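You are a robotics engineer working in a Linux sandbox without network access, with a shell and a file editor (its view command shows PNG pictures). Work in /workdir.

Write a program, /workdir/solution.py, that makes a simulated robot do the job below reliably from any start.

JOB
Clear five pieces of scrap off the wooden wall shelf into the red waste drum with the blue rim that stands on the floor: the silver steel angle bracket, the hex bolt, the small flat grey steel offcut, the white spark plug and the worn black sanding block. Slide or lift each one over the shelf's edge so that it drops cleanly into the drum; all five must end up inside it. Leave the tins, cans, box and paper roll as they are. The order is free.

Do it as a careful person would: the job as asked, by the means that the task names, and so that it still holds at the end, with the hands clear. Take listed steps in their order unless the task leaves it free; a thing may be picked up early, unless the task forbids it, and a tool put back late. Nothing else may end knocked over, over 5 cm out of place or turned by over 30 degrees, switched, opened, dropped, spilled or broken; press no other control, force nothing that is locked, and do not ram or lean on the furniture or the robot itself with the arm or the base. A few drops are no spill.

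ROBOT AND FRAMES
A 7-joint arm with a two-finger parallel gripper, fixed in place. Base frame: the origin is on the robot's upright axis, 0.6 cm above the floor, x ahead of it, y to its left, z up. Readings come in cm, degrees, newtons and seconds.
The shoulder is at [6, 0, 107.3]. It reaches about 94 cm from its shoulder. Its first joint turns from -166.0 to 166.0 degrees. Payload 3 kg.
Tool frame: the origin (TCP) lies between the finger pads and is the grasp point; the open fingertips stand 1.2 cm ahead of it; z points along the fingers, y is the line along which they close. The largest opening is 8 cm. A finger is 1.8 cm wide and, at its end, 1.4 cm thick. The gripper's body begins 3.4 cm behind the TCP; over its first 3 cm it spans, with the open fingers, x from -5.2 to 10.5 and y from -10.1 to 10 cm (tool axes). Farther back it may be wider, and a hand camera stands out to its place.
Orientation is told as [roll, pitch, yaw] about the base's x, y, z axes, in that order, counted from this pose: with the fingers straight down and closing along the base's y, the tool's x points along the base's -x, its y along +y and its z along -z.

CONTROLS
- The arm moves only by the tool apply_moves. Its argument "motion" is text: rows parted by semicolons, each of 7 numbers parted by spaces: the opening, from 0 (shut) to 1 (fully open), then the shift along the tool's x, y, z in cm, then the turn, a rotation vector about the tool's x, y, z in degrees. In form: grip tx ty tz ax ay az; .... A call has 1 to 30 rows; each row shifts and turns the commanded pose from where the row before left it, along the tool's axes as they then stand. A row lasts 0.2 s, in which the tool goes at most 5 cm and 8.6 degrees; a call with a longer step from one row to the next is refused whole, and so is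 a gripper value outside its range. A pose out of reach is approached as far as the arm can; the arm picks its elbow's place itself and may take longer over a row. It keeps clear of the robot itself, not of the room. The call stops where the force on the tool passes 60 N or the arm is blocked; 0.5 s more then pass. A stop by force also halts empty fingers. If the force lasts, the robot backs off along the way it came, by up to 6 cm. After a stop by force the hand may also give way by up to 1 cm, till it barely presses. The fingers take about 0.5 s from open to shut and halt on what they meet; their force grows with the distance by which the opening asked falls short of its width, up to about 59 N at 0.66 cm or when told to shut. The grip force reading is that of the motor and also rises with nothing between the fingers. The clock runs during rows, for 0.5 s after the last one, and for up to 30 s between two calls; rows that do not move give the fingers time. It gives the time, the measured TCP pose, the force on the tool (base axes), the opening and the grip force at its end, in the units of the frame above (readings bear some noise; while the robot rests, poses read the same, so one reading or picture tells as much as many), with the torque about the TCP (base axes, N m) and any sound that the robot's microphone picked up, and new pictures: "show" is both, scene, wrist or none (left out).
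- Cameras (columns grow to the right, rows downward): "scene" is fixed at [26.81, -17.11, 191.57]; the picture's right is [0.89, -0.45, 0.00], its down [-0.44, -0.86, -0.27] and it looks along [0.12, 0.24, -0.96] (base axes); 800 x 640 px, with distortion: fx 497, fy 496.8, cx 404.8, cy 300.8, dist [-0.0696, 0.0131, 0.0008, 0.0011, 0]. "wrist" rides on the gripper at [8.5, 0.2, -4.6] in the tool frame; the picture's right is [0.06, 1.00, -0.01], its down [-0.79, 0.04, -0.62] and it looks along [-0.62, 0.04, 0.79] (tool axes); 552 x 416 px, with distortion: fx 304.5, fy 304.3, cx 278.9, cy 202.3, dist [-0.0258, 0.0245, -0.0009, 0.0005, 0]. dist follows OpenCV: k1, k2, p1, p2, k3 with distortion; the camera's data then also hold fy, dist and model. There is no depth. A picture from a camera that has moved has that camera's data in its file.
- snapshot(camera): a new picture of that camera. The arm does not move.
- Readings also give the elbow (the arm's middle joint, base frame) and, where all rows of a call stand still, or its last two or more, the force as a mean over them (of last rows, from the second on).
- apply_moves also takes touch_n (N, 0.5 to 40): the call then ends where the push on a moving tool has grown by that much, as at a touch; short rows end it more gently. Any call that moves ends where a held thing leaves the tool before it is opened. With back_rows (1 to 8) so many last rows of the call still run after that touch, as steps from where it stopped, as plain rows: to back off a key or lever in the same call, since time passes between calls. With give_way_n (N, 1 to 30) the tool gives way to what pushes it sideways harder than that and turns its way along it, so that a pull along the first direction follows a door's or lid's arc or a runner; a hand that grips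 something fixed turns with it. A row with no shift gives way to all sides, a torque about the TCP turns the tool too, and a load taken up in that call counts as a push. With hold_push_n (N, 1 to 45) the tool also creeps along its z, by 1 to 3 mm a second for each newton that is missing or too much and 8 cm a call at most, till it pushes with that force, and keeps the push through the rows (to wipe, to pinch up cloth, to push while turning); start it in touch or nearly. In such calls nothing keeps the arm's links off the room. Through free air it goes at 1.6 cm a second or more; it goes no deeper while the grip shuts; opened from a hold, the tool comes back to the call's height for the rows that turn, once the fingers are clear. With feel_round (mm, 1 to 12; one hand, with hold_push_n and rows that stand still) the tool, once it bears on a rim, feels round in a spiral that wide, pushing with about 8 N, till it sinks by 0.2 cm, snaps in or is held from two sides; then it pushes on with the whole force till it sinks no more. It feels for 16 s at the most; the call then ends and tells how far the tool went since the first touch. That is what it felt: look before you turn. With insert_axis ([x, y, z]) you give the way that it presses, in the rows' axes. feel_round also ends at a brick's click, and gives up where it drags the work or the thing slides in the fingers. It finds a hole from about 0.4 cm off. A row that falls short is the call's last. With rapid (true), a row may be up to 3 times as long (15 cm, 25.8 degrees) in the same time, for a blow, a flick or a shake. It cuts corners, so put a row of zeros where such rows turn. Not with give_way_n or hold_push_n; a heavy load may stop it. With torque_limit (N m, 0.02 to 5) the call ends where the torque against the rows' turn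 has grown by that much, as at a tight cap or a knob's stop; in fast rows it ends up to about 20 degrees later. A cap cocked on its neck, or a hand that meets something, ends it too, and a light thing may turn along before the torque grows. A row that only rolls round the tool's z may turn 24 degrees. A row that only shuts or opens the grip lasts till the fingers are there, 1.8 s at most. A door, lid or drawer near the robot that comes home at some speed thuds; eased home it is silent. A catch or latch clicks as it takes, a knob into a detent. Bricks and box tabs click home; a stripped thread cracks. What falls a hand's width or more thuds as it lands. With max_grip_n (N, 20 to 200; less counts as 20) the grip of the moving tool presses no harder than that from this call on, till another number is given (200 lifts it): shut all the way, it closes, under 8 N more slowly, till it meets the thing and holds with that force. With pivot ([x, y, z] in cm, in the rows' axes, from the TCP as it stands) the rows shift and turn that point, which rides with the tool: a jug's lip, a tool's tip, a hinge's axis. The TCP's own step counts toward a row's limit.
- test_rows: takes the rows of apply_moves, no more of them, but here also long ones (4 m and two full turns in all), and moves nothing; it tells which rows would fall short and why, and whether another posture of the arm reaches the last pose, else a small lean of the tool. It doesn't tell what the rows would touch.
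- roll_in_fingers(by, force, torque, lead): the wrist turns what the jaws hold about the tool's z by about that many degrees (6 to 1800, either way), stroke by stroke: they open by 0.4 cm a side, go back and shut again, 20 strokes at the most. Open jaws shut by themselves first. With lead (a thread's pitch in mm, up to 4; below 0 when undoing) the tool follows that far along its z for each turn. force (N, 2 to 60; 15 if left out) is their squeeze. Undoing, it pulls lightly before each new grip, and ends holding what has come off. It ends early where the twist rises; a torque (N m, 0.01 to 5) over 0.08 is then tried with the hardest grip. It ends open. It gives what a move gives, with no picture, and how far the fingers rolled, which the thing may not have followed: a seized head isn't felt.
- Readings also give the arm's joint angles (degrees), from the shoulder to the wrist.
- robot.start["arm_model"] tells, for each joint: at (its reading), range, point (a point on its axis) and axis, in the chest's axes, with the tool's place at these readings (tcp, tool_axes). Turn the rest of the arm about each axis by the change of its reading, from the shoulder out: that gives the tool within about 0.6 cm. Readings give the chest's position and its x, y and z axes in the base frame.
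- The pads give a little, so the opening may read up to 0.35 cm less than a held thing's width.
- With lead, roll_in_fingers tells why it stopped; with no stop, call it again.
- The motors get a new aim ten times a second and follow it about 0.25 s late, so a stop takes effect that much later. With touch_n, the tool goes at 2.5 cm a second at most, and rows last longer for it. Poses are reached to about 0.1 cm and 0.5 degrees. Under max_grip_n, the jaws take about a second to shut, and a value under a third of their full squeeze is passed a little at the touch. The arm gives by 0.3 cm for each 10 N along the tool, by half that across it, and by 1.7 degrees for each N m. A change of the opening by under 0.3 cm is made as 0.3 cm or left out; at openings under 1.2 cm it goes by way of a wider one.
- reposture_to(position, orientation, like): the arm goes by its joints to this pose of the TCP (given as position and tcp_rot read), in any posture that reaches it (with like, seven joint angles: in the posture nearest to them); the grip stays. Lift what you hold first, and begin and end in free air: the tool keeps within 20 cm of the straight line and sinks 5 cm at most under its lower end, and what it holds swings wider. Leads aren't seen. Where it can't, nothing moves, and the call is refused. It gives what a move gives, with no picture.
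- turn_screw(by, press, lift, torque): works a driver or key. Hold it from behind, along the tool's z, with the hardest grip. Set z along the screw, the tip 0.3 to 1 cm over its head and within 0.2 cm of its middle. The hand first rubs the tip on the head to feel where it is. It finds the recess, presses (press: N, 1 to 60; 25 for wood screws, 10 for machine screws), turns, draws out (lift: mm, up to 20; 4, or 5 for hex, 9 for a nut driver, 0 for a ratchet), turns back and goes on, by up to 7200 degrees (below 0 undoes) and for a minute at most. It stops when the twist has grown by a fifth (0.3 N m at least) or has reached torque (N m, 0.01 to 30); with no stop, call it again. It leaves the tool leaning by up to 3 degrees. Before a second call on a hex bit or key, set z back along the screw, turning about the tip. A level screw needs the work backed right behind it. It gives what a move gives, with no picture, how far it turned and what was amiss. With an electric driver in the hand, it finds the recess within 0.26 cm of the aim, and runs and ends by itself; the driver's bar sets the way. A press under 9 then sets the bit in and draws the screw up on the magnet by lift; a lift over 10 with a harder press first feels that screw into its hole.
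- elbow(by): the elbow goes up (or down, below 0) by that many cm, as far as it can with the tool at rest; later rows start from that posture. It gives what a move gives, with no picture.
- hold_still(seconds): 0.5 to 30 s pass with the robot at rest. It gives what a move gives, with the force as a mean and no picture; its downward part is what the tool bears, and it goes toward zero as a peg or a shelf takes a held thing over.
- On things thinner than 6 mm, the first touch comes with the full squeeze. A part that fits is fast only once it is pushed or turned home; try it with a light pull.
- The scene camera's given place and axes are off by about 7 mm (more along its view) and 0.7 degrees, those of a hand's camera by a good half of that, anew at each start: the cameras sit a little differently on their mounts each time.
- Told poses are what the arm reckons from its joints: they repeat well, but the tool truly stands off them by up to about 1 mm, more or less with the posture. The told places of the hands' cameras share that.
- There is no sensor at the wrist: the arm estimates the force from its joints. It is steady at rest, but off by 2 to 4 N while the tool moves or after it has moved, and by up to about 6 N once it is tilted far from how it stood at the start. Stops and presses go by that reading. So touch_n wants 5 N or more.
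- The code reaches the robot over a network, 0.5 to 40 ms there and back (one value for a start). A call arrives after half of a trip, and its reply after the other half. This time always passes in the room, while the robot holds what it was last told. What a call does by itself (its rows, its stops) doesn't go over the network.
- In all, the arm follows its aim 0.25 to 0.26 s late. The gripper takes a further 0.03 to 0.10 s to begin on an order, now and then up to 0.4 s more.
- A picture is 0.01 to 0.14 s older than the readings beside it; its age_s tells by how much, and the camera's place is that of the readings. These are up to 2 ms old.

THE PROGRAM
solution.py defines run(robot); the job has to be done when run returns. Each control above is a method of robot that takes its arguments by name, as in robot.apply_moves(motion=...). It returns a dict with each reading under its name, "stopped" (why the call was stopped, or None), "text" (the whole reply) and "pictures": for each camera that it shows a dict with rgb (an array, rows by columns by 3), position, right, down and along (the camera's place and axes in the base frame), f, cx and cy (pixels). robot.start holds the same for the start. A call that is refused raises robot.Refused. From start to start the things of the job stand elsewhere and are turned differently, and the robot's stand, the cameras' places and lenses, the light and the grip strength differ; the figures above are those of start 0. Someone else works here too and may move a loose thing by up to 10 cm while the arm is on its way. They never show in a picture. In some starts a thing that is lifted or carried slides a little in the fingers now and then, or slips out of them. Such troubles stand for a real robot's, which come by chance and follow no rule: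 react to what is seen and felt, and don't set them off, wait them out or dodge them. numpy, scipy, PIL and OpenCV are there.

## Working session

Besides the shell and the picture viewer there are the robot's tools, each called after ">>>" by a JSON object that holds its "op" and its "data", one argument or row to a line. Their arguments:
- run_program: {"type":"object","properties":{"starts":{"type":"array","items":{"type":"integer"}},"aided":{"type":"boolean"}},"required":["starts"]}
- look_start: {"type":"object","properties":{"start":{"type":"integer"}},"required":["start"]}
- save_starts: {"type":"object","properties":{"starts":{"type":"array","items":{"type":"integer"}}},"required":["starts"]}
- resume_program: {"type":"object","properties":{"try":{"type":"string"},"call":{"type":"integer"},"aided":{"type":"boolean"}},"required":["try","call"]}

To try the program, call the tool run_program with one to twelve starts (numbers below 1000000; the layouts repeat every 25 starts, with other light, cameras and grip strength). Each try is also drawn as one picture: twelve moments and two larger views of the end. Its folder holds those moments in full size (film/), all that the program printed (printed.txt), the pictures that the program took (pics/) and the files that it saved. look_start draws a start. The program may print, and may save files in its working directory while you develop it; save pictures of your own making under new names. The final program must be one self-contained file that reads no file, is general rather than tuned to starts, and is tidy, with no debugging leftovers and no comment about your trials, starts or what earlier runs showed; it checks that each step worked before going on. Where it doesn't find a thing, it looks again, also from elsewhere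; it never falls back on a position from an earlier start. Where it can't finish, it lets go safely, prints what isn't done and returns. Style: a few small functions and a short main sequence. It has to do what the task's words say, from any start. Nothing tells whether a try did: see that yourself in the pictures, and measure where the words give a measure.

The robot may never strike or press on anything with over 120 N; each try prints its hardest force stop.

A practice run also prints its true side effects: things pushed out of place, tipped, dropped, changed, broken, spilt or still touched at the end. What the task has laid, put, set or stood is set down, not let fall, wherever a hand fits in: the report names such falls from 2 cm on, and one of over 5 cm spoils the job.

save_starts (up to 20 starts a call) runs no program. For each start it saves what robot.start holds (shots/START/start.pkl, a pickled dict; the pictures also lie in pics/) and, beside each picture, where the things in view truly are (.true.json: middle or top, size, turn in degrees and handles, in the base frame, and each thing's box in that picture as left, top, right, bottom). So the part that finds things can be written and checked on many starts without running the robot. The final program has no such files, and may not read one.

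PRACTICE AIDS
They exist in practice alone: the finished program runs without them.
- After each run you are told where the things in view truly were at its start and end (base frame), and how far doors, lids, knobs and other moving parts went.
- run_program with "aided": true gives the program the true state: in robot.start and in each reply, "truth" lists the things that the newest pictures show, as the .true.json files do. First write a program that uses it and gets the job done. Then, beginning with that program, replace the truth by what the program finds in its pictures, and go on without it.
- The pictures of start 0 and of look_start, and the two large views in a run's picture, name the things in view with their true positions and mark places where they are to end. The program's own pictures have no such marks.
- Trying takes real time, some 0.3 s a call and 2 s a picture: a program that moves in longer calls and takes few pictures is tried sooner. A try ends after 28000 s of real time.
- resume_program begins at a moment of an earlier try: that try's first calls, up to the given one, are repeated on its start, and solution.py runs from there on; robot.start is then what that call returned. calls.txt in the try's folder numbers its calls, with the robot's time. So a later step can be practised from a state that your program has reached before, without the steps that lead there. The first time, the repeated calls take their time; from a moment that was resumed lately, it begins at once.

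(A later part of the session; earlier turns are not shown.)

View /workdir/pics/m0.png

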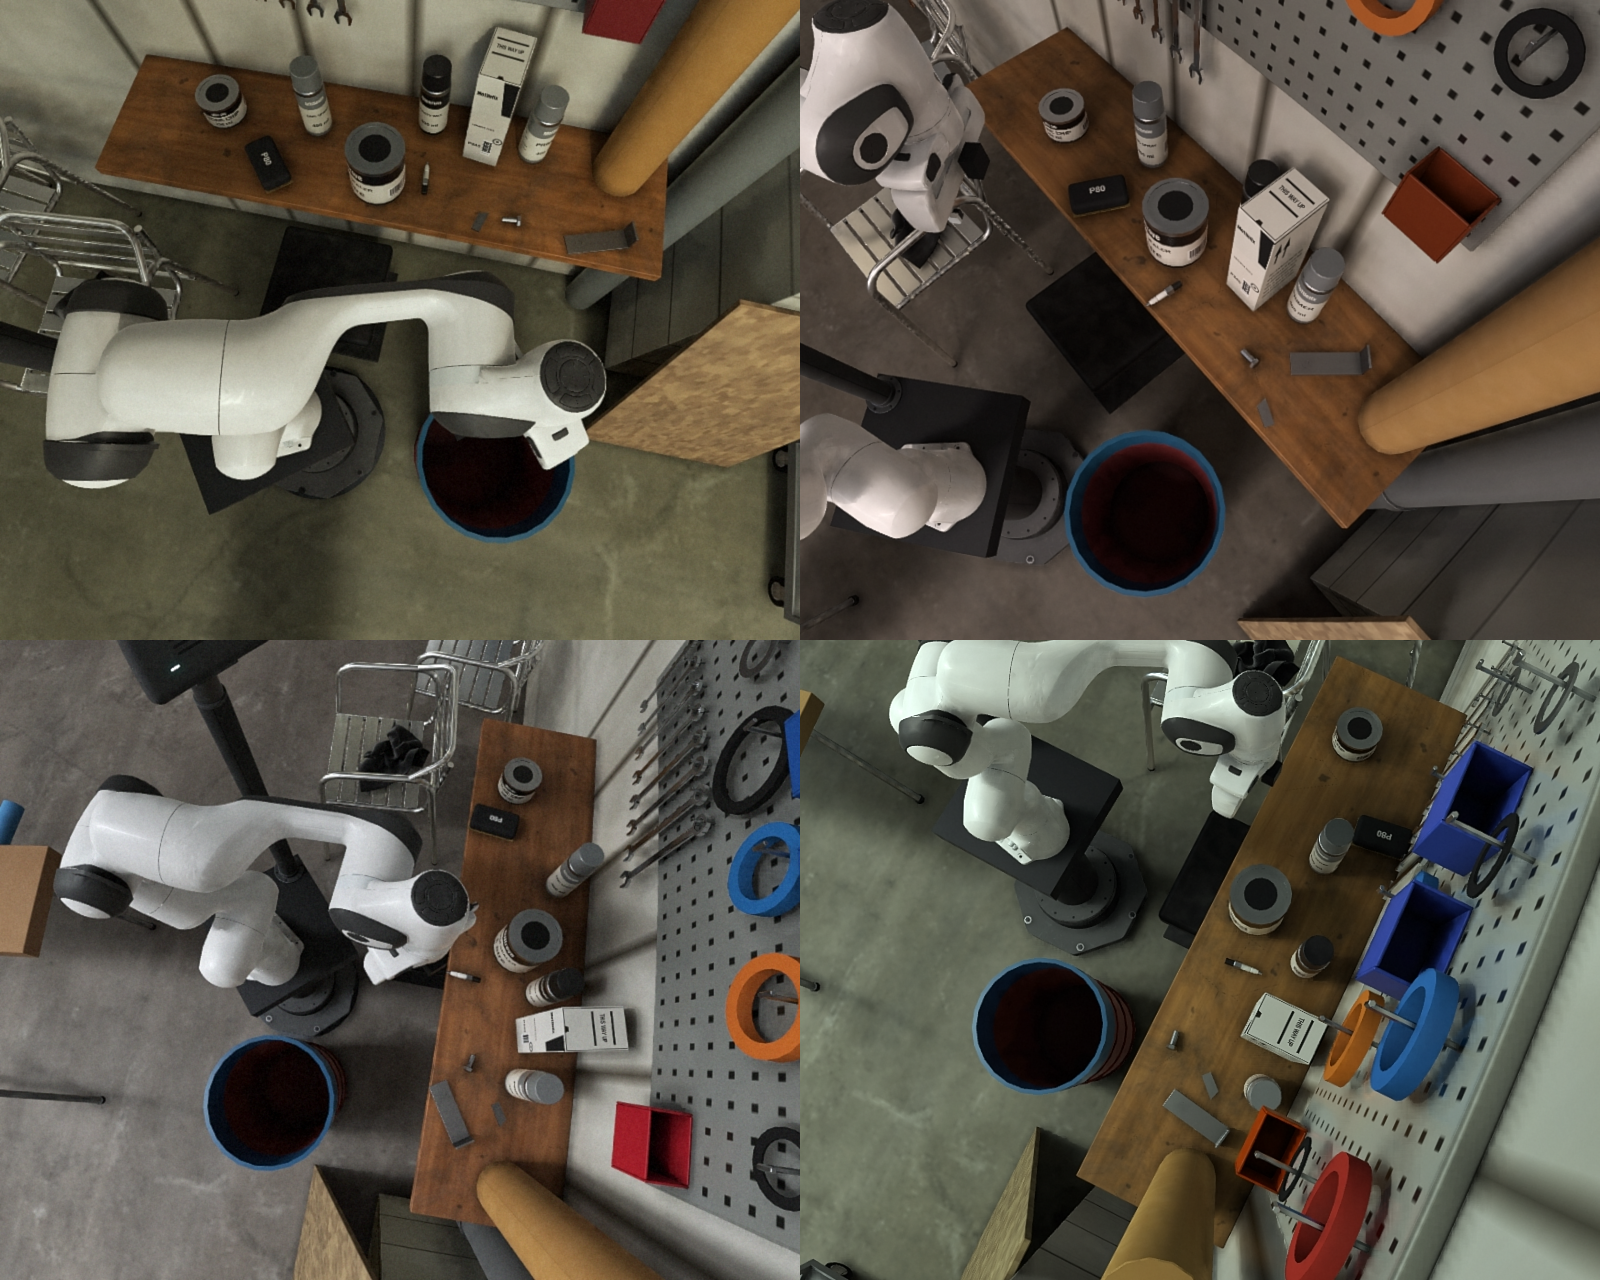

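View /workdir/pics/m1.png

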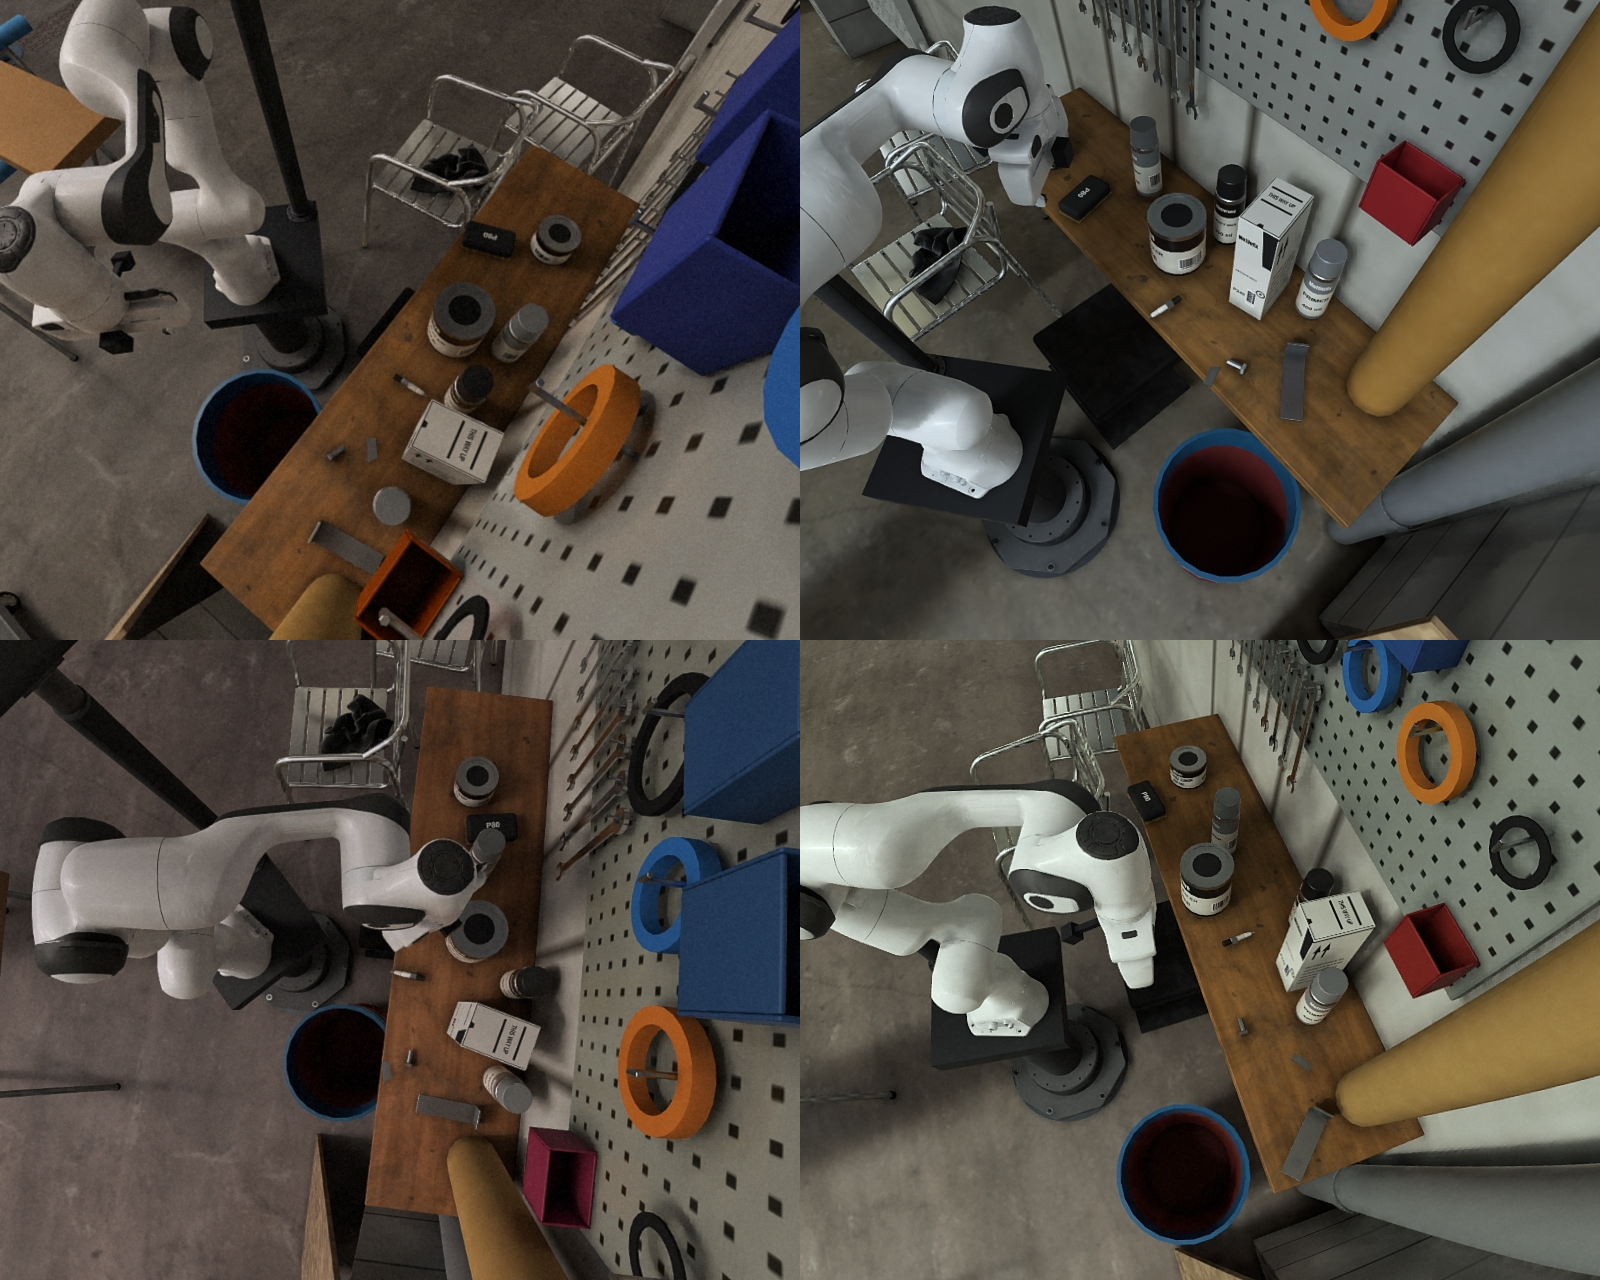

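View /workdir/pics/m2.png

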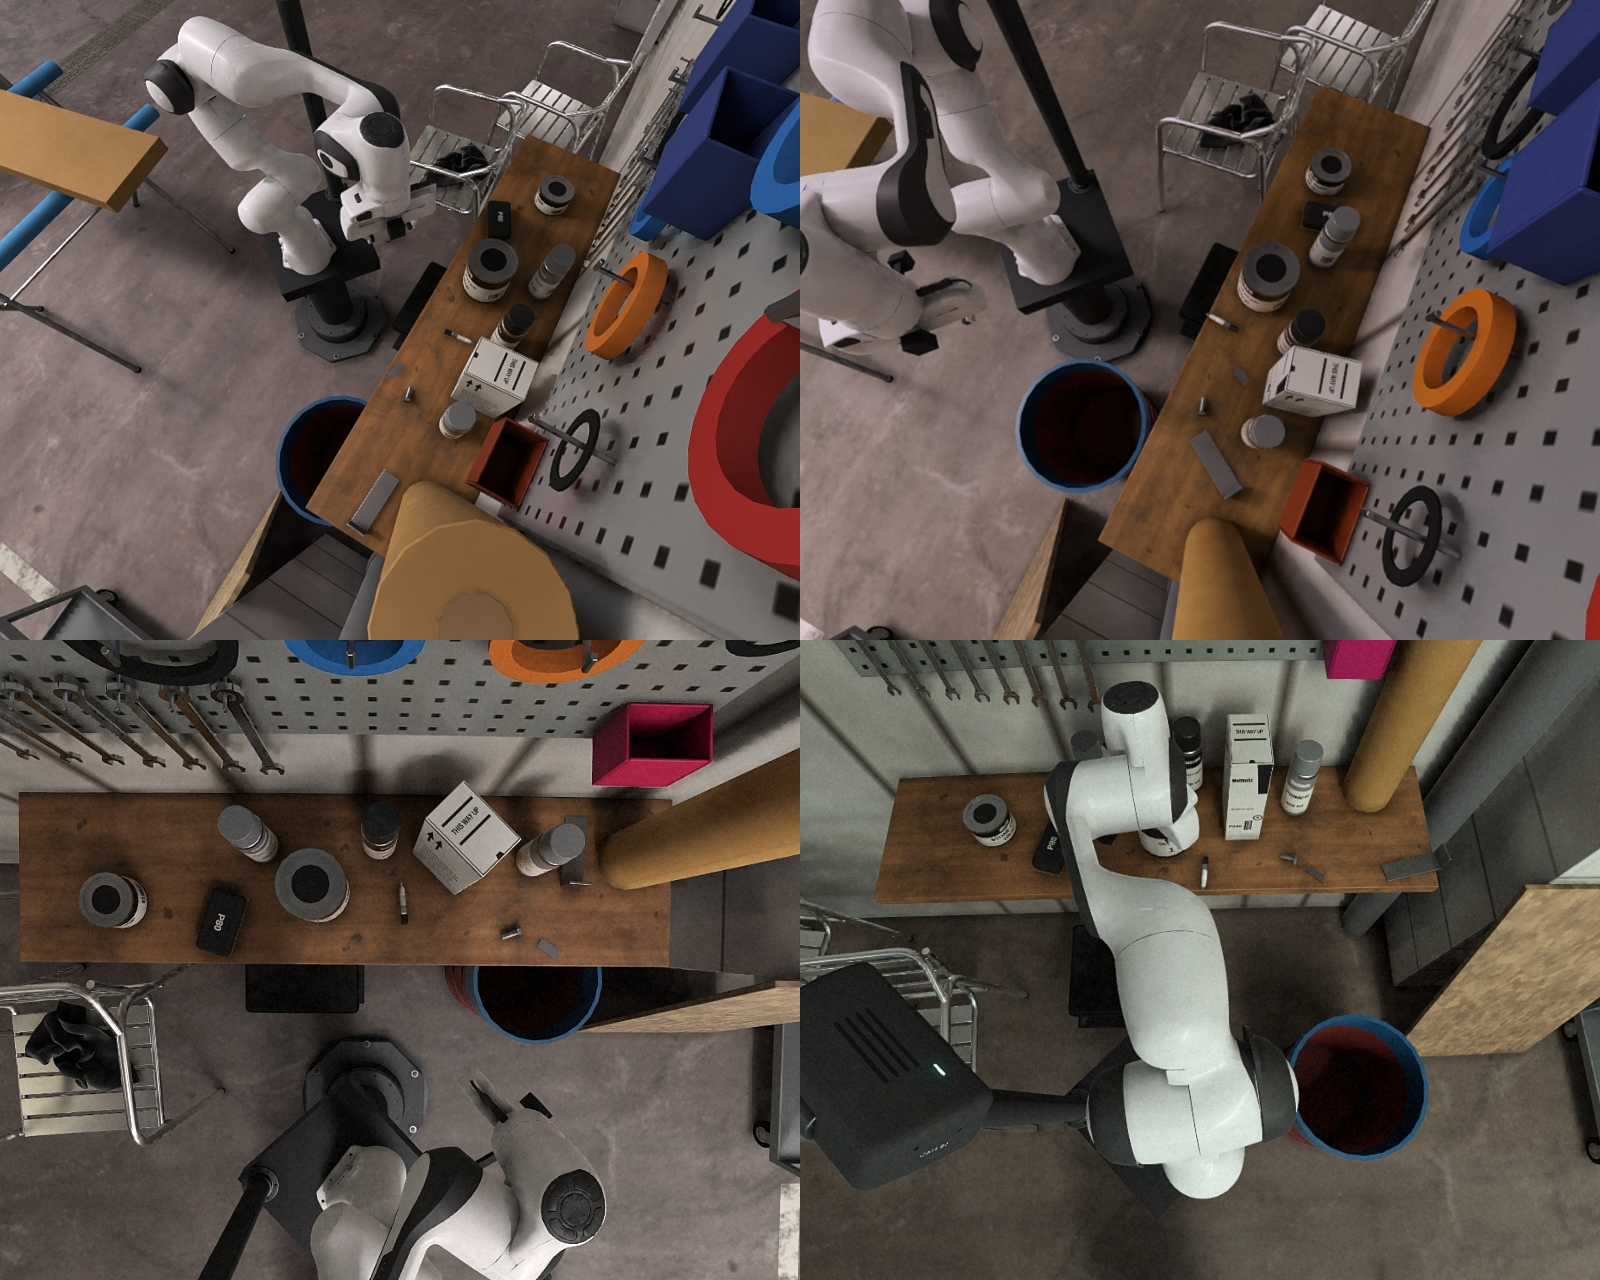

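View /workdir/pics/m3.png

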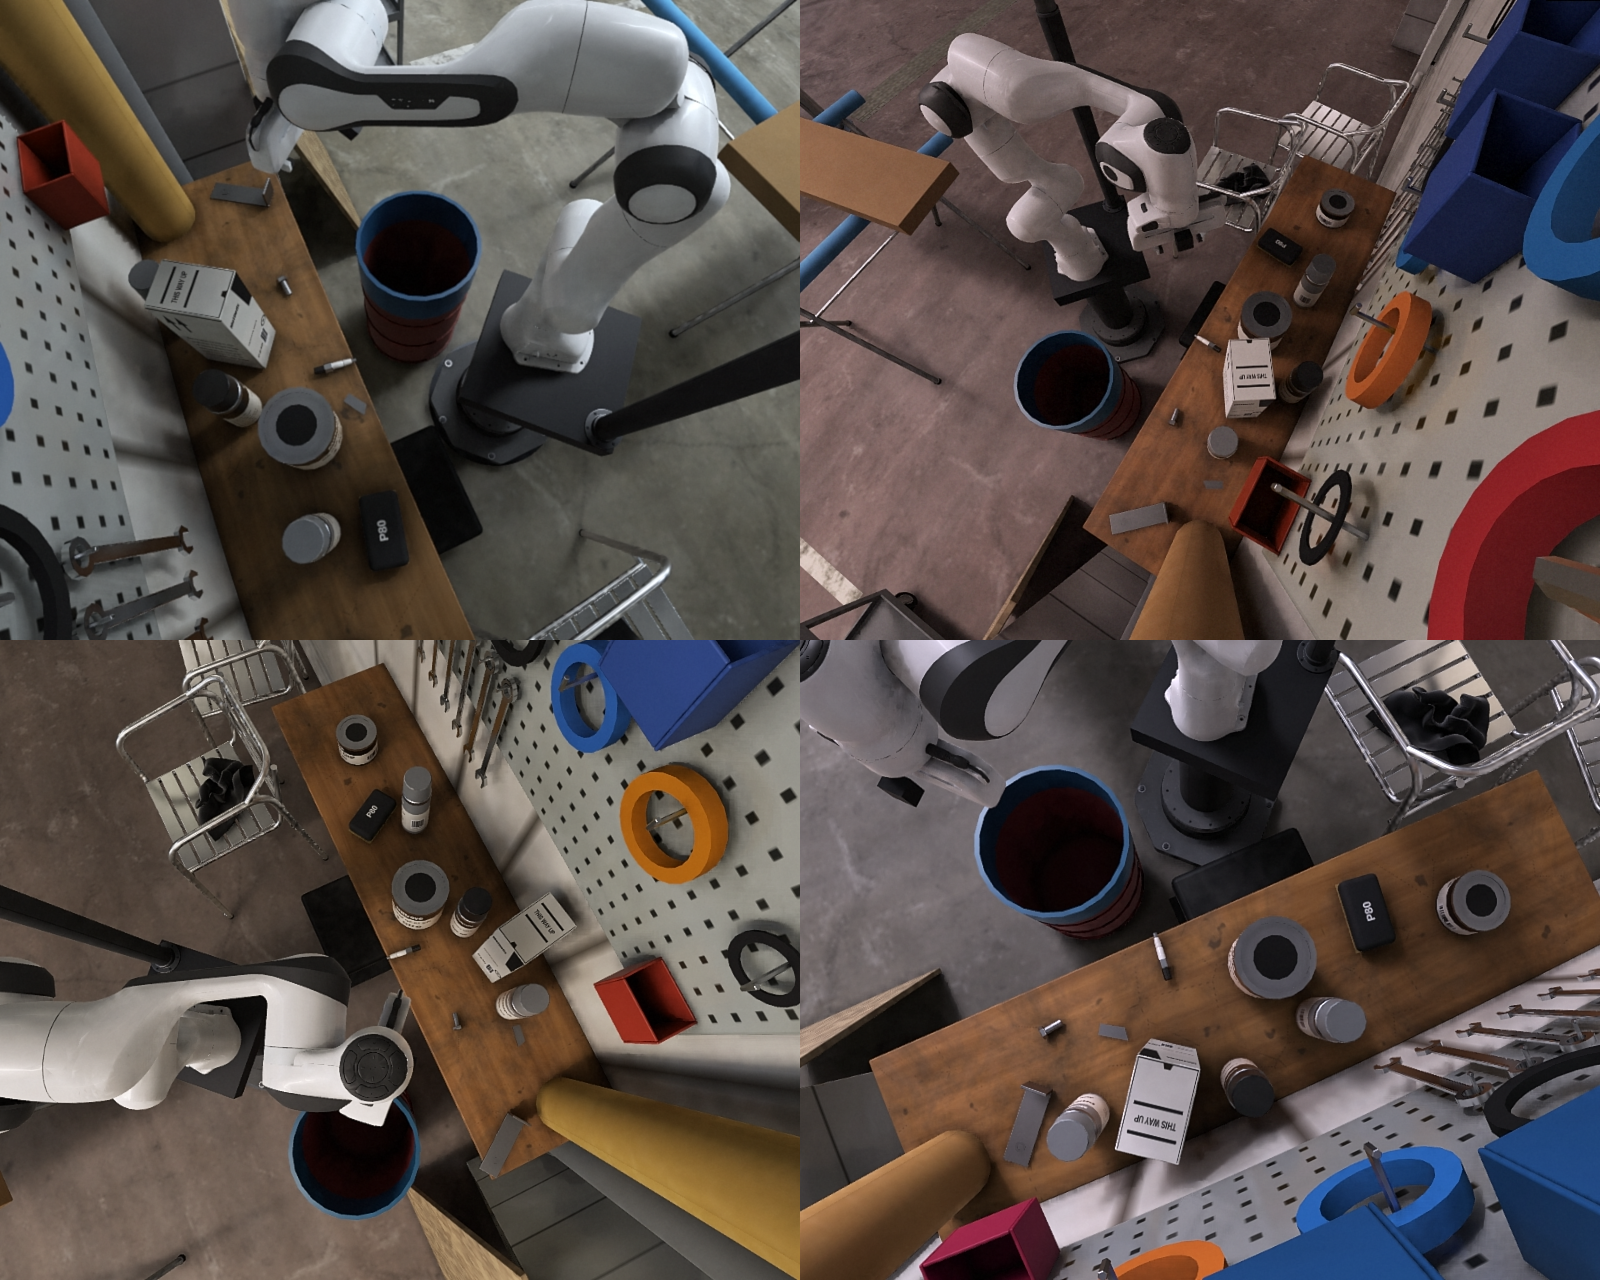

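View /workdir/pics/m4.png

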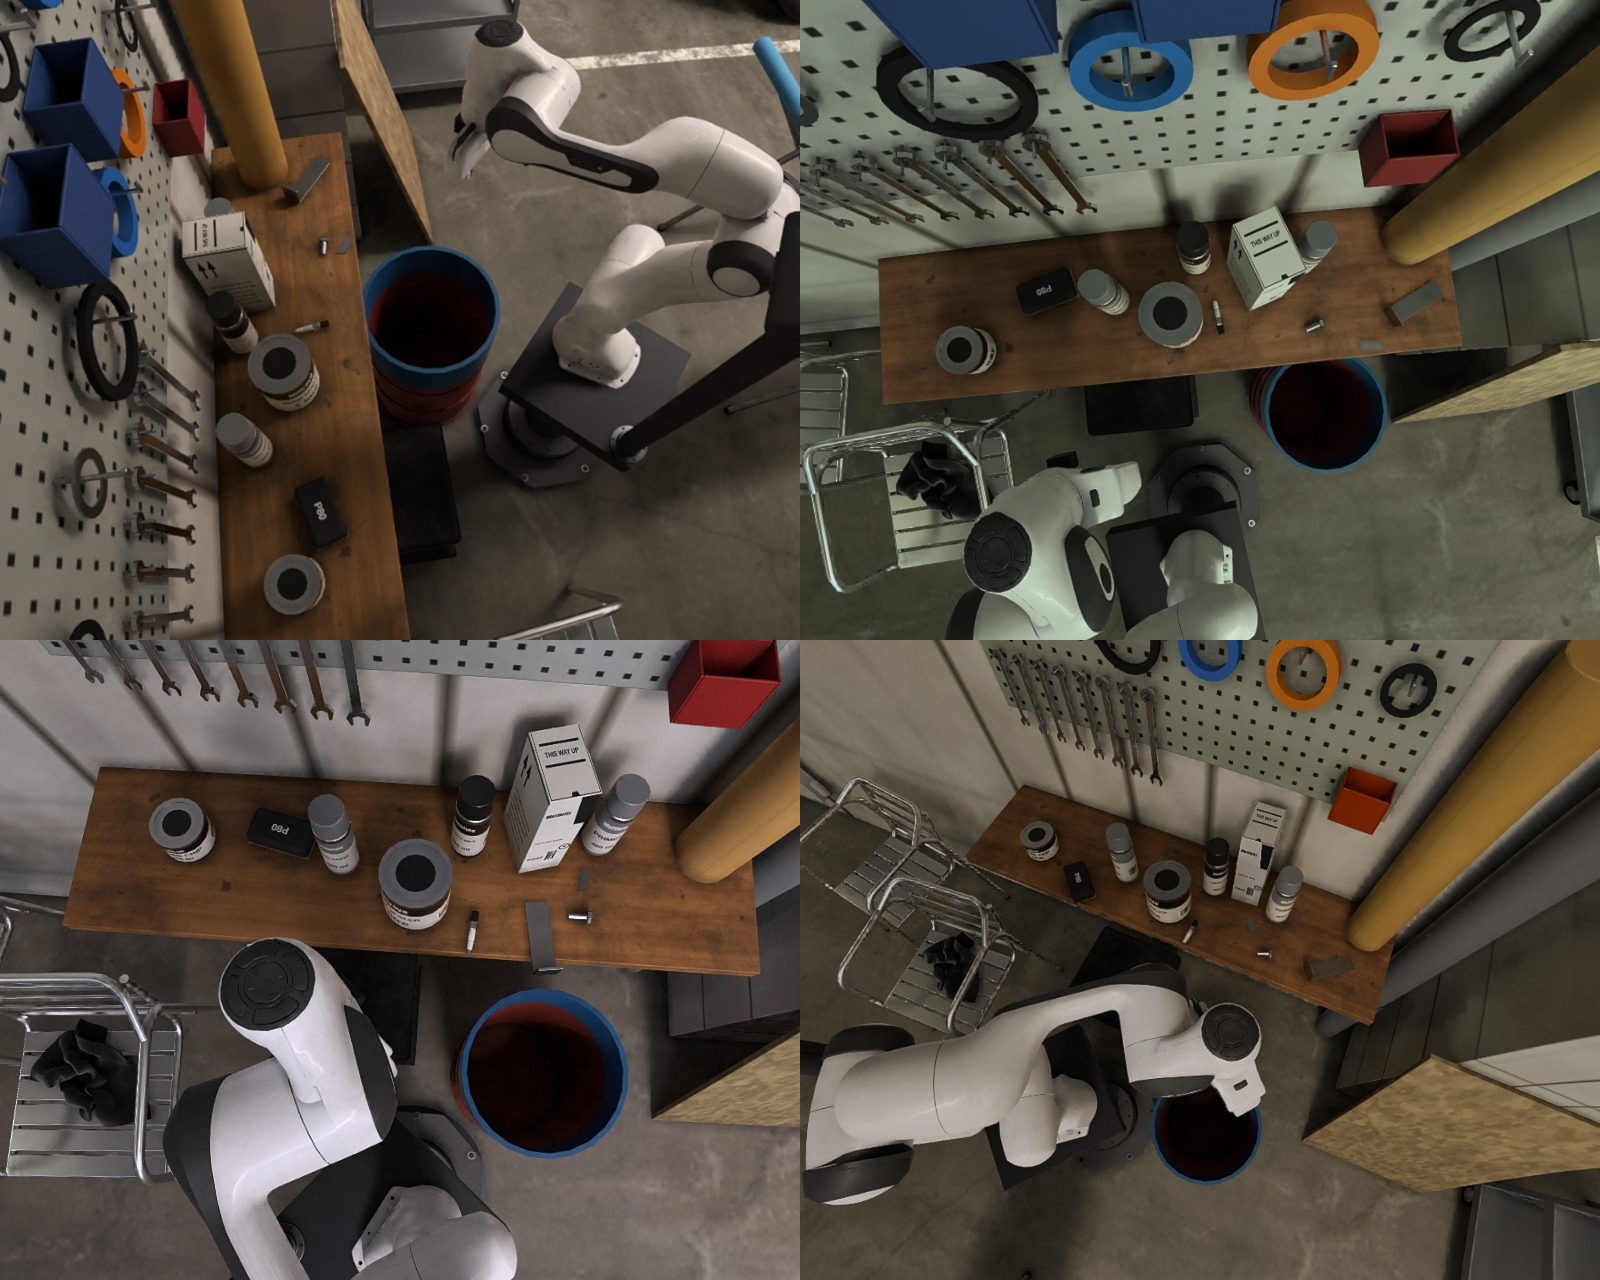

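>>> {"op": "save_starts", "data": {
  "starts": [20,21,22,23,24,25,26,27,28,29,30,31,32,33,34,35,36,37,38,39]
}}

```text
shots/20: start.pkl, pics/000_scene.true.json, pics/000_wrist.true.json
shots/21: start.pkl, pics/000_scene.true.json, pics/000_wrist.true.json
shots/22: start.pkl, pics/000_scene.true.json, pics/000_wrist.true.json
shots/23: start.pkl, pics/000_scene.true.json, pics/000_wrist.true.json
shots/24: start.pkl, pics/000_scene.true.json, pics/000_wrist.true.json
shots/25: start.pkl, pics/000_scene.true.json, pics/000_wrist.true.json
shots/26: start.pkl, pics/000_scene.true.json, pics/000_wrist.true.json
shots/27: start.pkl, pics/000_scene.true.json, pics/000_wrist.true.json
shots/28: start.pkl, pics/000_scene.true.json, pics/000_wrist.true.json
shots/29: start.pkl, pics/000_scene.true.json, pics/000_wrist.true.json
shots/30: start.pkl, pics/000_scene.true.json, pics/000_wrist.true.json
shots/31: start.pkl, pics/000_scene.true.json, pics/000_wrist.true.json
shots/32: start.pkl, pics/000_scene.true.json, pics/000_wrist.true.json
shots/33: start.pkl, pics/000_scene.true.json, pics/000_wrist.true.json
shots/34: start.pkl, pics/000_scene.true.json, pics/000_wrist.true.json
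shots/35: start.pkl, pics/000_scene.true.json, pics/000_wrist.true.json
shots/36: start.pkl, pics/000_scene.true.json, pics/000_wrist.true.json
shots/37: start.pkl, pics/000_scene.true.json, pics/000_wrist.true.json
shots/38: start.pkl, pics/000_scene.true.json, pics/000_wrist.true.json
shots/39: start.pkl, pics/000_scene.true.json, pics/000_wrist.true.json
```

```bash
cd /workdir; python3 -c "
import pickle,json,cv2,numpy as np
ims=[]
for s in range(20,28):
    d=pickle.load(open(f'shots/{s}/start.pkl','rb'))
    p=d['pictures']['scene']
    print(s,d['position'],p['position'])
    for t in json.load(open(f'shots/{s}/pics/000_scene.true.json'))['things']:
        if 'spanner' not in t['name']: print('    ',t['name'],t['centre'],t['size'],t['yaw'],t['tilt'])
    ims.append(cv2.resize(p['rgb'][:,:,::-1],(600,480),interpolation=cv2.INTER_AREA))
a=ims
cv2.imwrite(f'pics/m5.png',np.vstack([np.hstack(a[:3]),np.hstack(a[3:6])]))
"
cat > solution.py <<'EOF'
import numpy as np, pickle
from scipy.spatial.transform import Rotation as Rot
R0=np.diag([-1.,1,-1])
def pose(r): return np.array(r['position'],float), Rot.from_euler('xyz',r['tcp_rot'],degrees=True).as_matrix()@R0
def go(robot,r,p1,R1,grip=1,**kw):
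    p0,Ra=pose(r)
    rv=Rot.from_matrix(Ra.T@R1).as_rotvec()
    n=int(max(1,np.ceil(np.linalg.norm(p1-p0)/4),np.ceil(np.degrees(np.linalg.norm(rv))/8)))
    rows=[]
    for i in range(n):
        Ri=Ra@Rot.from_rotvec(rv*i/n).as_matrix()
        rows.append([grip,*(Ri.T@(p1-p0)/n),*np.degrees(rv/n)])
    return robot.apply_moves(motion=';'.join(' '.join('%.4f'%v for v in x) for x in rows),**kw)
def run(robot):
    r=robot.start
    print(r['truth'])
    log=[r]
    def E(a,b,c): return Rot.from_euler('xyz',[a,b,c],degrees=True).as_matrix()@R0
    print(robot.test_rows(motion='1 -80 0 0 0 0 0'))
    for p,e,g in [((45,-20,140),(0,-90,-25),1),((45,-20,150),(0,-90,-25),0),((40,-15,160),(0,-150,-25),1),((36,-12,160),(0,-175,-25),1),((45,-20,150),(0,-90,-25),1)]:
        r=go(robot,r,np.array(p,float),E(*e),g,show='both'); log.append(r); print(r['text'])
    R=E(0,-90,-25)
    for a in (-90,-170,0):
        r=go(robot,r,np.array((45,-20,150.)),R@Rot.from_euler('z',a,degrees=True).as_matrix(),1,show='both'); log.append(r); print(r['position'],r['tcp_rot'],r['joint angles'],r['stopped'])
    print({k:v for k,v in r.items() if k not in('pictures','text')})
    s=robot.snapshot(camera='scene'); print({k:v for k,v in s.items() if k not in('pictures',)})
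    pickle.dump(log,open('log.pkl','wb'))
EOF
```

```text
20 [40.93, 19.37, 124.93] [ 60.38  14.5  224.54]
     steel bracket [75.0, 8.6, 95.2] [14.0, 4.4, 5.0] 3.0 0
     waste drum [48.8, -7.5, 28.1] [34.4, 33.5, 54.7] 29.0 0
     hex bolt [61.5, 20.0, 93.6] [2.1, 2.4, 4.1] -43.0 98
     steel offcut [69.1, 23.0, 92.9] [4.7, 1.8, 0.3] -82.0 0
     spark plug [46.5, 34.0, 93.5] [1.9, 1.6, 8.3] -49.0 93
     sanding block [35.2, 71.0, 94.4] [12.4, 6.8, 3.4] 14.0 0
     abrasive discs box [69.1, 40.2, 106.2] [8.0, 12.0, 27.0] -37.0 0
     seam sealer tin [48.3, 50.0, 99.7] [12.0, 12.0, 14.0] -51.0 0
     primer can [74.6, 30.1, 102.7] [6.4, 6.4, 20.0] -65.0 0
21 [47.89, -14.79, 123.58] [  9.8   39.31 179.61]
     steel bracket [78.1, 6.2, 93.8] [14.0, 4.4, 5.0] 136.0 0
     waste drum [60.0, 9.5, 26.2] [39.0, 38.0, 53.9] 172.0 0
     hex bolt [65.3, 16.7, 92.2] [2.2, 2.5, 4.1] -56.0 98
     steel offcut [55.8, 23.3, 91.4] [4.9, 1.9, 0.3] -94.0 0
     spark plug [55.2, 35.2, 92.1] [1.9, 1.6, 8.3] -50.0 93
     sanding block [25.9, 62.3, 93.0] [12.4, 6.8, 3.4] 18.0 0
22 [38.55, 14.8, 122.16] [ 42.86   6.88 232.28]
     steel bracket [91.0, -15.7, 94.6] [14.0, 4.4, 5.0] -169.0 0
     waste drum [32.8, -31.2, 31.2] [37.5, 36.5, 62.2] 160.0 0
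     hex bolt [66.9, 4.9, 93.1] [2.2, 2.6, 4.3] -47.0 98
     steel offcut [81.7, 7.2, 92.3] [4.6, 1.8, 0.3] 114.0 0
     spark plug [50.3, 15.6, 92.9] [1.9, 1.6, 8.3] -42.0 93
     sanding block [27.6, 47.8, 93.8] [12.4, 6.8, 3.4] -172.0 0
     seam sealer tin [50.0, 34.0, 99.1] [12.0, 12.0, 14.0] -44.0 0
     zinc spray can [38.5, 39.9, 102.1] [6.4, 6.4, 20.0] -29.0 0
     abrasive discs box [65.8, 25.2, 105.6] [8.0, 12.0, 27.0] -83.0 0
     cavity wax can [61.9, 34.6, 102.1] [6.4, 6.4, 20.0] -32.0 0
     primer can [77.6, 13.8, 102.1] [6.4, 6.4, 20.0] -1.0 0
23 [28.61, 42.9, 124.05] [ 22.28  33.18 188.16]
     steel bracket [77.8, 11.1, 95.1] [14.0, 4.4, 5.0] 43.0 0
     waste drum [44.1, 2.3, 27.7] [35.6, 34.7, 54.2] 50.0 0
     hex bolt [58.7, 24.6, 93.4] [2.0, 2.3, 3.8] -48.0 98
     steel offcut [69.1, 14.4, 92.8] [4.7, 1.8, 0.3] -161.0 0
     spark plug [47.3, 41.4, 93.4] [1.9, 1.6, 8.3] -40.0 93
     sanding block [23.7, 58.0, 94.3] [12.4, 6.8, 3.4] 159.0 0
     seam sealer tin [37.5, 50.7, 99.6] [12.0, 12.0, 14.0] -44.0 0
     cavity wax can [52.2, 52.0, 102.6] [6.4, 6.4, 20.0] -80.0 0
     zinc spray can [40.6, 65.3, 102.6] [6.4, 6.4, 20.0] -35.0 0
     abrasive discs box [59.1, 41.5, 106.1] [8.0, 12.0, 27.0] -15.0 0
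     drive belt [40.4, 69.6, 151.5] [14.0, 13.3, 1.0] -41.0 90
24 [45.18, -1.0, 119.6] [ 11.95  44.19 181.65]
     steel bracket [76.6, 11.6, 94.1] [14.0, 4.4, 5.0] -34.0 0
     waste drum [47.8, 7.1, 27.7] [34.8, 33.9, 56.2] 135.0 0
     hex bolt [62.5, 21.9, 92.5] [2.2, 2.5, 4.2] -48.0 98
     steel offcut [58.0, 24.0, 91.8] [5.0, 2.0, 0.3] -138.0 0
     spark plug [45.9, 33.5, 92.4] [1.9, 1.6, 8.3] -46.0 93
     sanding block [24.6, 59.4, 93.3] [12.4, 6.8, 3.4] 167.0 0
25 [44.77, -3.41, 122.95] [ 67.92   2.87 187.3 ]
     steel bracket [83.0, 1.1, 93.9] [14.0, 4.4, 5.0] -20.0 0
     waste drum [45.8, -32.0, 28.7] [39.6, 38.6, 58.7] 24.0 0
     hex bolt [68.5, 13.7, 92.3] [2.1, 2.4, 4.1] -35.0 98
     steel offcut [62.4, 16.9, 91.5] [5.2, 2.1, 0.3] 36.0 0
     spark plug [56.5, 31.3, 92.2] [1.9, 1.6, 8.3] -37.0 93
     sanding block [25.9, 50.4, 93.1] [12.4, 6.8, 3.4] -89.0 0
26 [13.93, 45.02, 125.11] [ 70.38   7.18 181.46]
     steel bracket [78.9, 32.3, 94.6] [14.0, 4.4, 5.0] 8.0 0
     waste drum [46.4, 1.3, 30.6] [36.2, 35.3, 61.0] -80.0 0
     hex bolt [64.0, 31.3, 92.9] [2.0, 2.4, 3.9] -41.0 98
     steel offcut [67.9, 21.4, 92.2] [5.1, 2.0, 0.3] 114.0 0
     spark plug [46.1, 42.0, 92.9] [1.9, 1.6, 8.3] -43.0 93
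     sanding block [28.8, 62.8, 93.8] [12.4, 6.8, 3.4] 20.0 0
     seam sealer tin [47.0, 54.0, 99.1] [12.0, 12.0, 14.0] -53.0 0
27 [36.17, 20.27, 122.19] [ 44.88  27.07 195.44]
     steel bracket [63.2, 18.7, 93.8] [14.0, 4.4, 5.0] -9.0 0
     waste drum [38.5, -22.7, 30.5] [37.4, 36.5, 62.5] -71.0 0
     hex bolt [56.5, 28.9, 92.1] [2.1, 2.4, 4.0] -57.0 98
     steel offcut [69.9, 28.3, 91.4] [5.2, 2.1, 0.3] -12.0 0
     spark plug [38.7, 38.7, 92.1] [1.9, 1.6, 8.3] -42.0 93
     sanding block [8.6, 69.1, 93.0] [12.4, 6.8, 3.4] -138.0 0
     primer can [66.3, 35.9, 101.3] [6.4, 6.4, 20.0] 6.0 0
     abrasive discs box [60.4, 47.2, 104.8] [8.0, 12.0, 27.0] -31.0 0
     cavity wax can [51.7, 51.9, 101.3] [6.4, 6.4, 20.0] -23.0 0
     seam sealer tin [40.0, 54.0, 98.3] [12.0, 12.0, 14.0] -19.0 0
```

View /workdir/pics/m5.png

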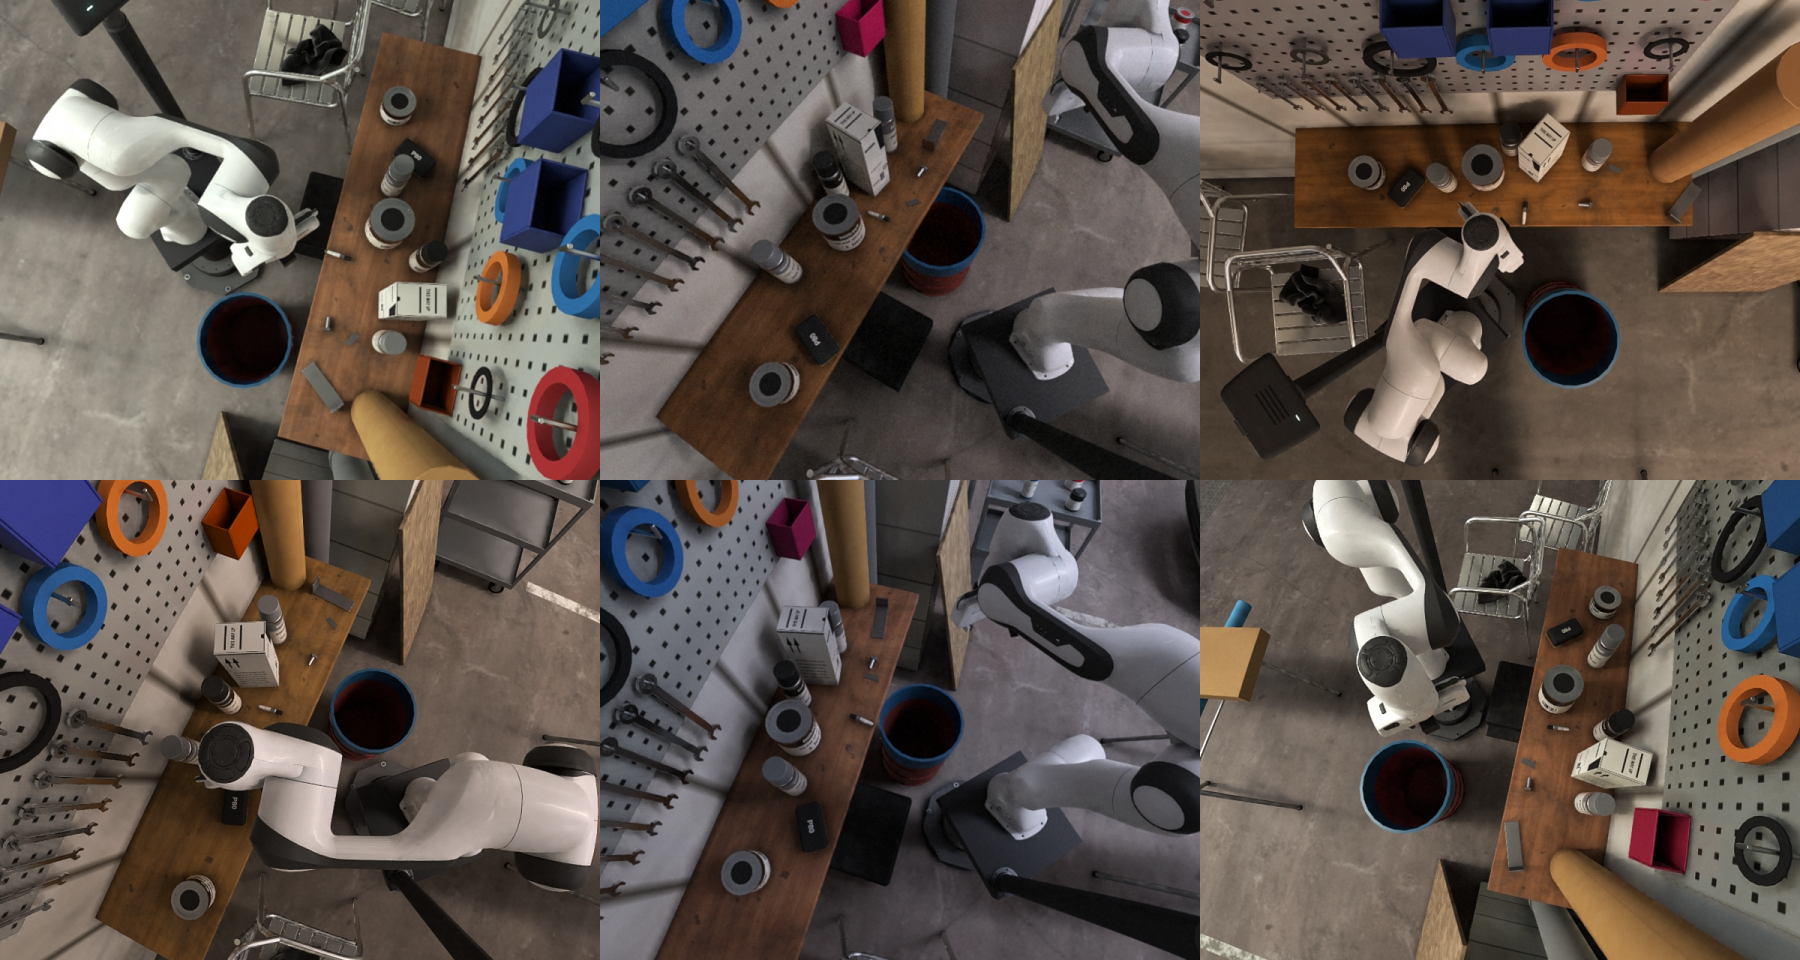

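>>> {"op": "run_program", "data": {
  "starts": [0],
  "aided": true
}}

```text
start 0: the program ran to its end; ended at 23 s after 10 calls; force stops 0; side effects: none; picture: runs/003_start0/film.png
truly, at the start (base frame, cm): steel bracket middle [83.0, 1.1, 93.9], turned -20.0 degrees; waste drum middle [45.8, -32.0, 28.7], turned 24.0 degrees; hex bolt middle [68.5, 13.7, 92.3], turned -35.0 degrees; steel offcut middle [62.4, 16.9, 91.5], turned 36.0 degrees; spark plug middle [56.4, 31.3, 92.2], turned -38.0 degrees; sanding block middle [25.9, 50.4, 93.1], turned -89.0 degrees
truly, at the end (base frame, cm): steel bracket middle [83.0, 1.1, 93.9], turned -20.0 degrees; waste drum middle [45.8, -32.0, 28.7], turned 24.0 degrees; hex bolt middle [68.5, 13.7, 92.3], turned -35.0 degrees; steel offcut middle [62.4, 16.9, 91.5], turned 36.0 degrees; spark plug middle [56.4, 31.3, 92.2], turned -38.0 degrees; sanding block middle [25.9, 50.4, 93.1], turned -89.0 degrees
, 0.0], [0.0, 1.0, 0.0], [0.0, 0.0, 1.0]]
[45.06, -20.05, 150.02] [-90.1, 0.2, 65.1] [-107.8, -74.0, 33.4, 129.9, 109.1, 58.8, -149.5] None
[44.9, -19.98, 149.99] [-90.4, 80.2, 64.4] [-22.2, -43.8, -5.0, 137.9, -8.8, -4.3, -164.9] None
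[44.92, -19.95, 150.04] [87.3, -89.6, -112.5] [-40.6, -44.0, 15.9, 130.6, 67.1, 4.0, -55.6] None
{'stopped': None, 't': 22.6, 'position': [44.92, -19.95, 150.04], 'tcp_rot': [87.3, -89.6, -112.5], 'contact_force': [-1.7, 1.4, -1.0], 'wrist_torque': [0.31, -0.12, 0.07], 'finger_gap': 8.01, 'gripper_force': 0.0, 'joint angles': [-40.6, -44.0, 15.9, 130.6, 67.1, 4.0, -55.6], 'elbow': [-4.9, 12.3, 135.5], "joints allow a turn about the tool's z of": [180.0, -260.0], 'chest position': [-0.01, 0.01, 107.3], 'chest axes': [[1.0, 0.0, 0.0001], [0.0, 1.0, 0.0001], [-0.0001, -0.0001, 1.0]], 'truth': [{'name': 'steel bracket', 'centre': [83.0, 1.1, 93.9], 'size': [14.0, 4.4, 5.0], 'yaw': -20.0, 'tilt': 0, 'foot_top_z': [91.4, 96.4]}, {'name': 'waste drum', 'centre': [45.8, -32.0, 28.7], 'size': [39.6, 38.6, 58.7], 'yaw': 24.0, 'tilt': 0, 'foot_top_z': [-0.6, 58.1]}, {'name': 'hex bolt', 'centre': [68.5, 13.7, 92.3], 'size': [2.1, 2.4, 4.1], 'yaw': -35.0, 'tilt': 98, 'foot_top_z': [90.9, 93.6]}, {'name': 'steel offcut', 'centre': [62.4, 16.9, 91.5], 'size': [5.2, 2.1, 0.3], 'yaw': 36.0, 'tilt': 0, 'foot_top_z': [91.4, 91.7]}, {'name': 'spark plug', 'centre': [56.4, 31.3, 92.2], 'size': [1.9, 1.6, 8.3], 'yaw': -38.0, 'tilt': 93, 'foot_top_z': [90.7, 93.6]}, {'name': 'sanding block', 'centre': [25.9, 50.4, 93.1], 'size': [12.4, 6.8, 3.4], 'yaw': -89.0, 'tilt': 0, 'foot_top_z': [91.4, 94.8]}]}
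{'stopped': None, 'text': 'taken', 'taken': '', 'truth': [{'name': 'steel bracket', 'centre': [83.0, 1.1, 93.9], 'size': [14.0, 4.4, 5.0], 'yaw': -20.0, 'tilt': 0, 'foot_top_z': [91.4, 96.4]}, {'name': 'waste drum', 'centre': [45.8, -32.0, 28.7], 'size': [39.6, 38.6, 58.7], 'yaw': 24.0, 'tilt': 0, 'foot_top_z': [-0.6, 58.1]}, {'name': 'hex bolt', 'centre': [68.5, 13.7, 92.3], 'size': [2.1, 2.4, 4.1], 'yaw': -35.0, 'tilt': 98, 'foot_top_z': [90.9, 93.6]}, {'name': 'steel offcut', 'centre': [62.4, 16.9, 91.5], 'size': [5.2, 2.1, 0.3], 'yaw': 36.0, 'tilt': 0, 'foot_top_z': [91.4, 91.7]}, {'name': 'spark plug', 'centre': [56.4, 31.3, 92.2], 'size': [1.9, 1.6, 8.3], 'yaw': -38.0, 'tilt': 93, 'foot_top_z': [90.7, 93.6]}, {'name': 'sanding block', 'centre': [25.9, 50.4, 93.1], 'size': [12.4, 6.8, 3.4], 'yaw': -89.0, 'tilt': 0, 'foot_top_z': [91.4, 94.8]}]}
```

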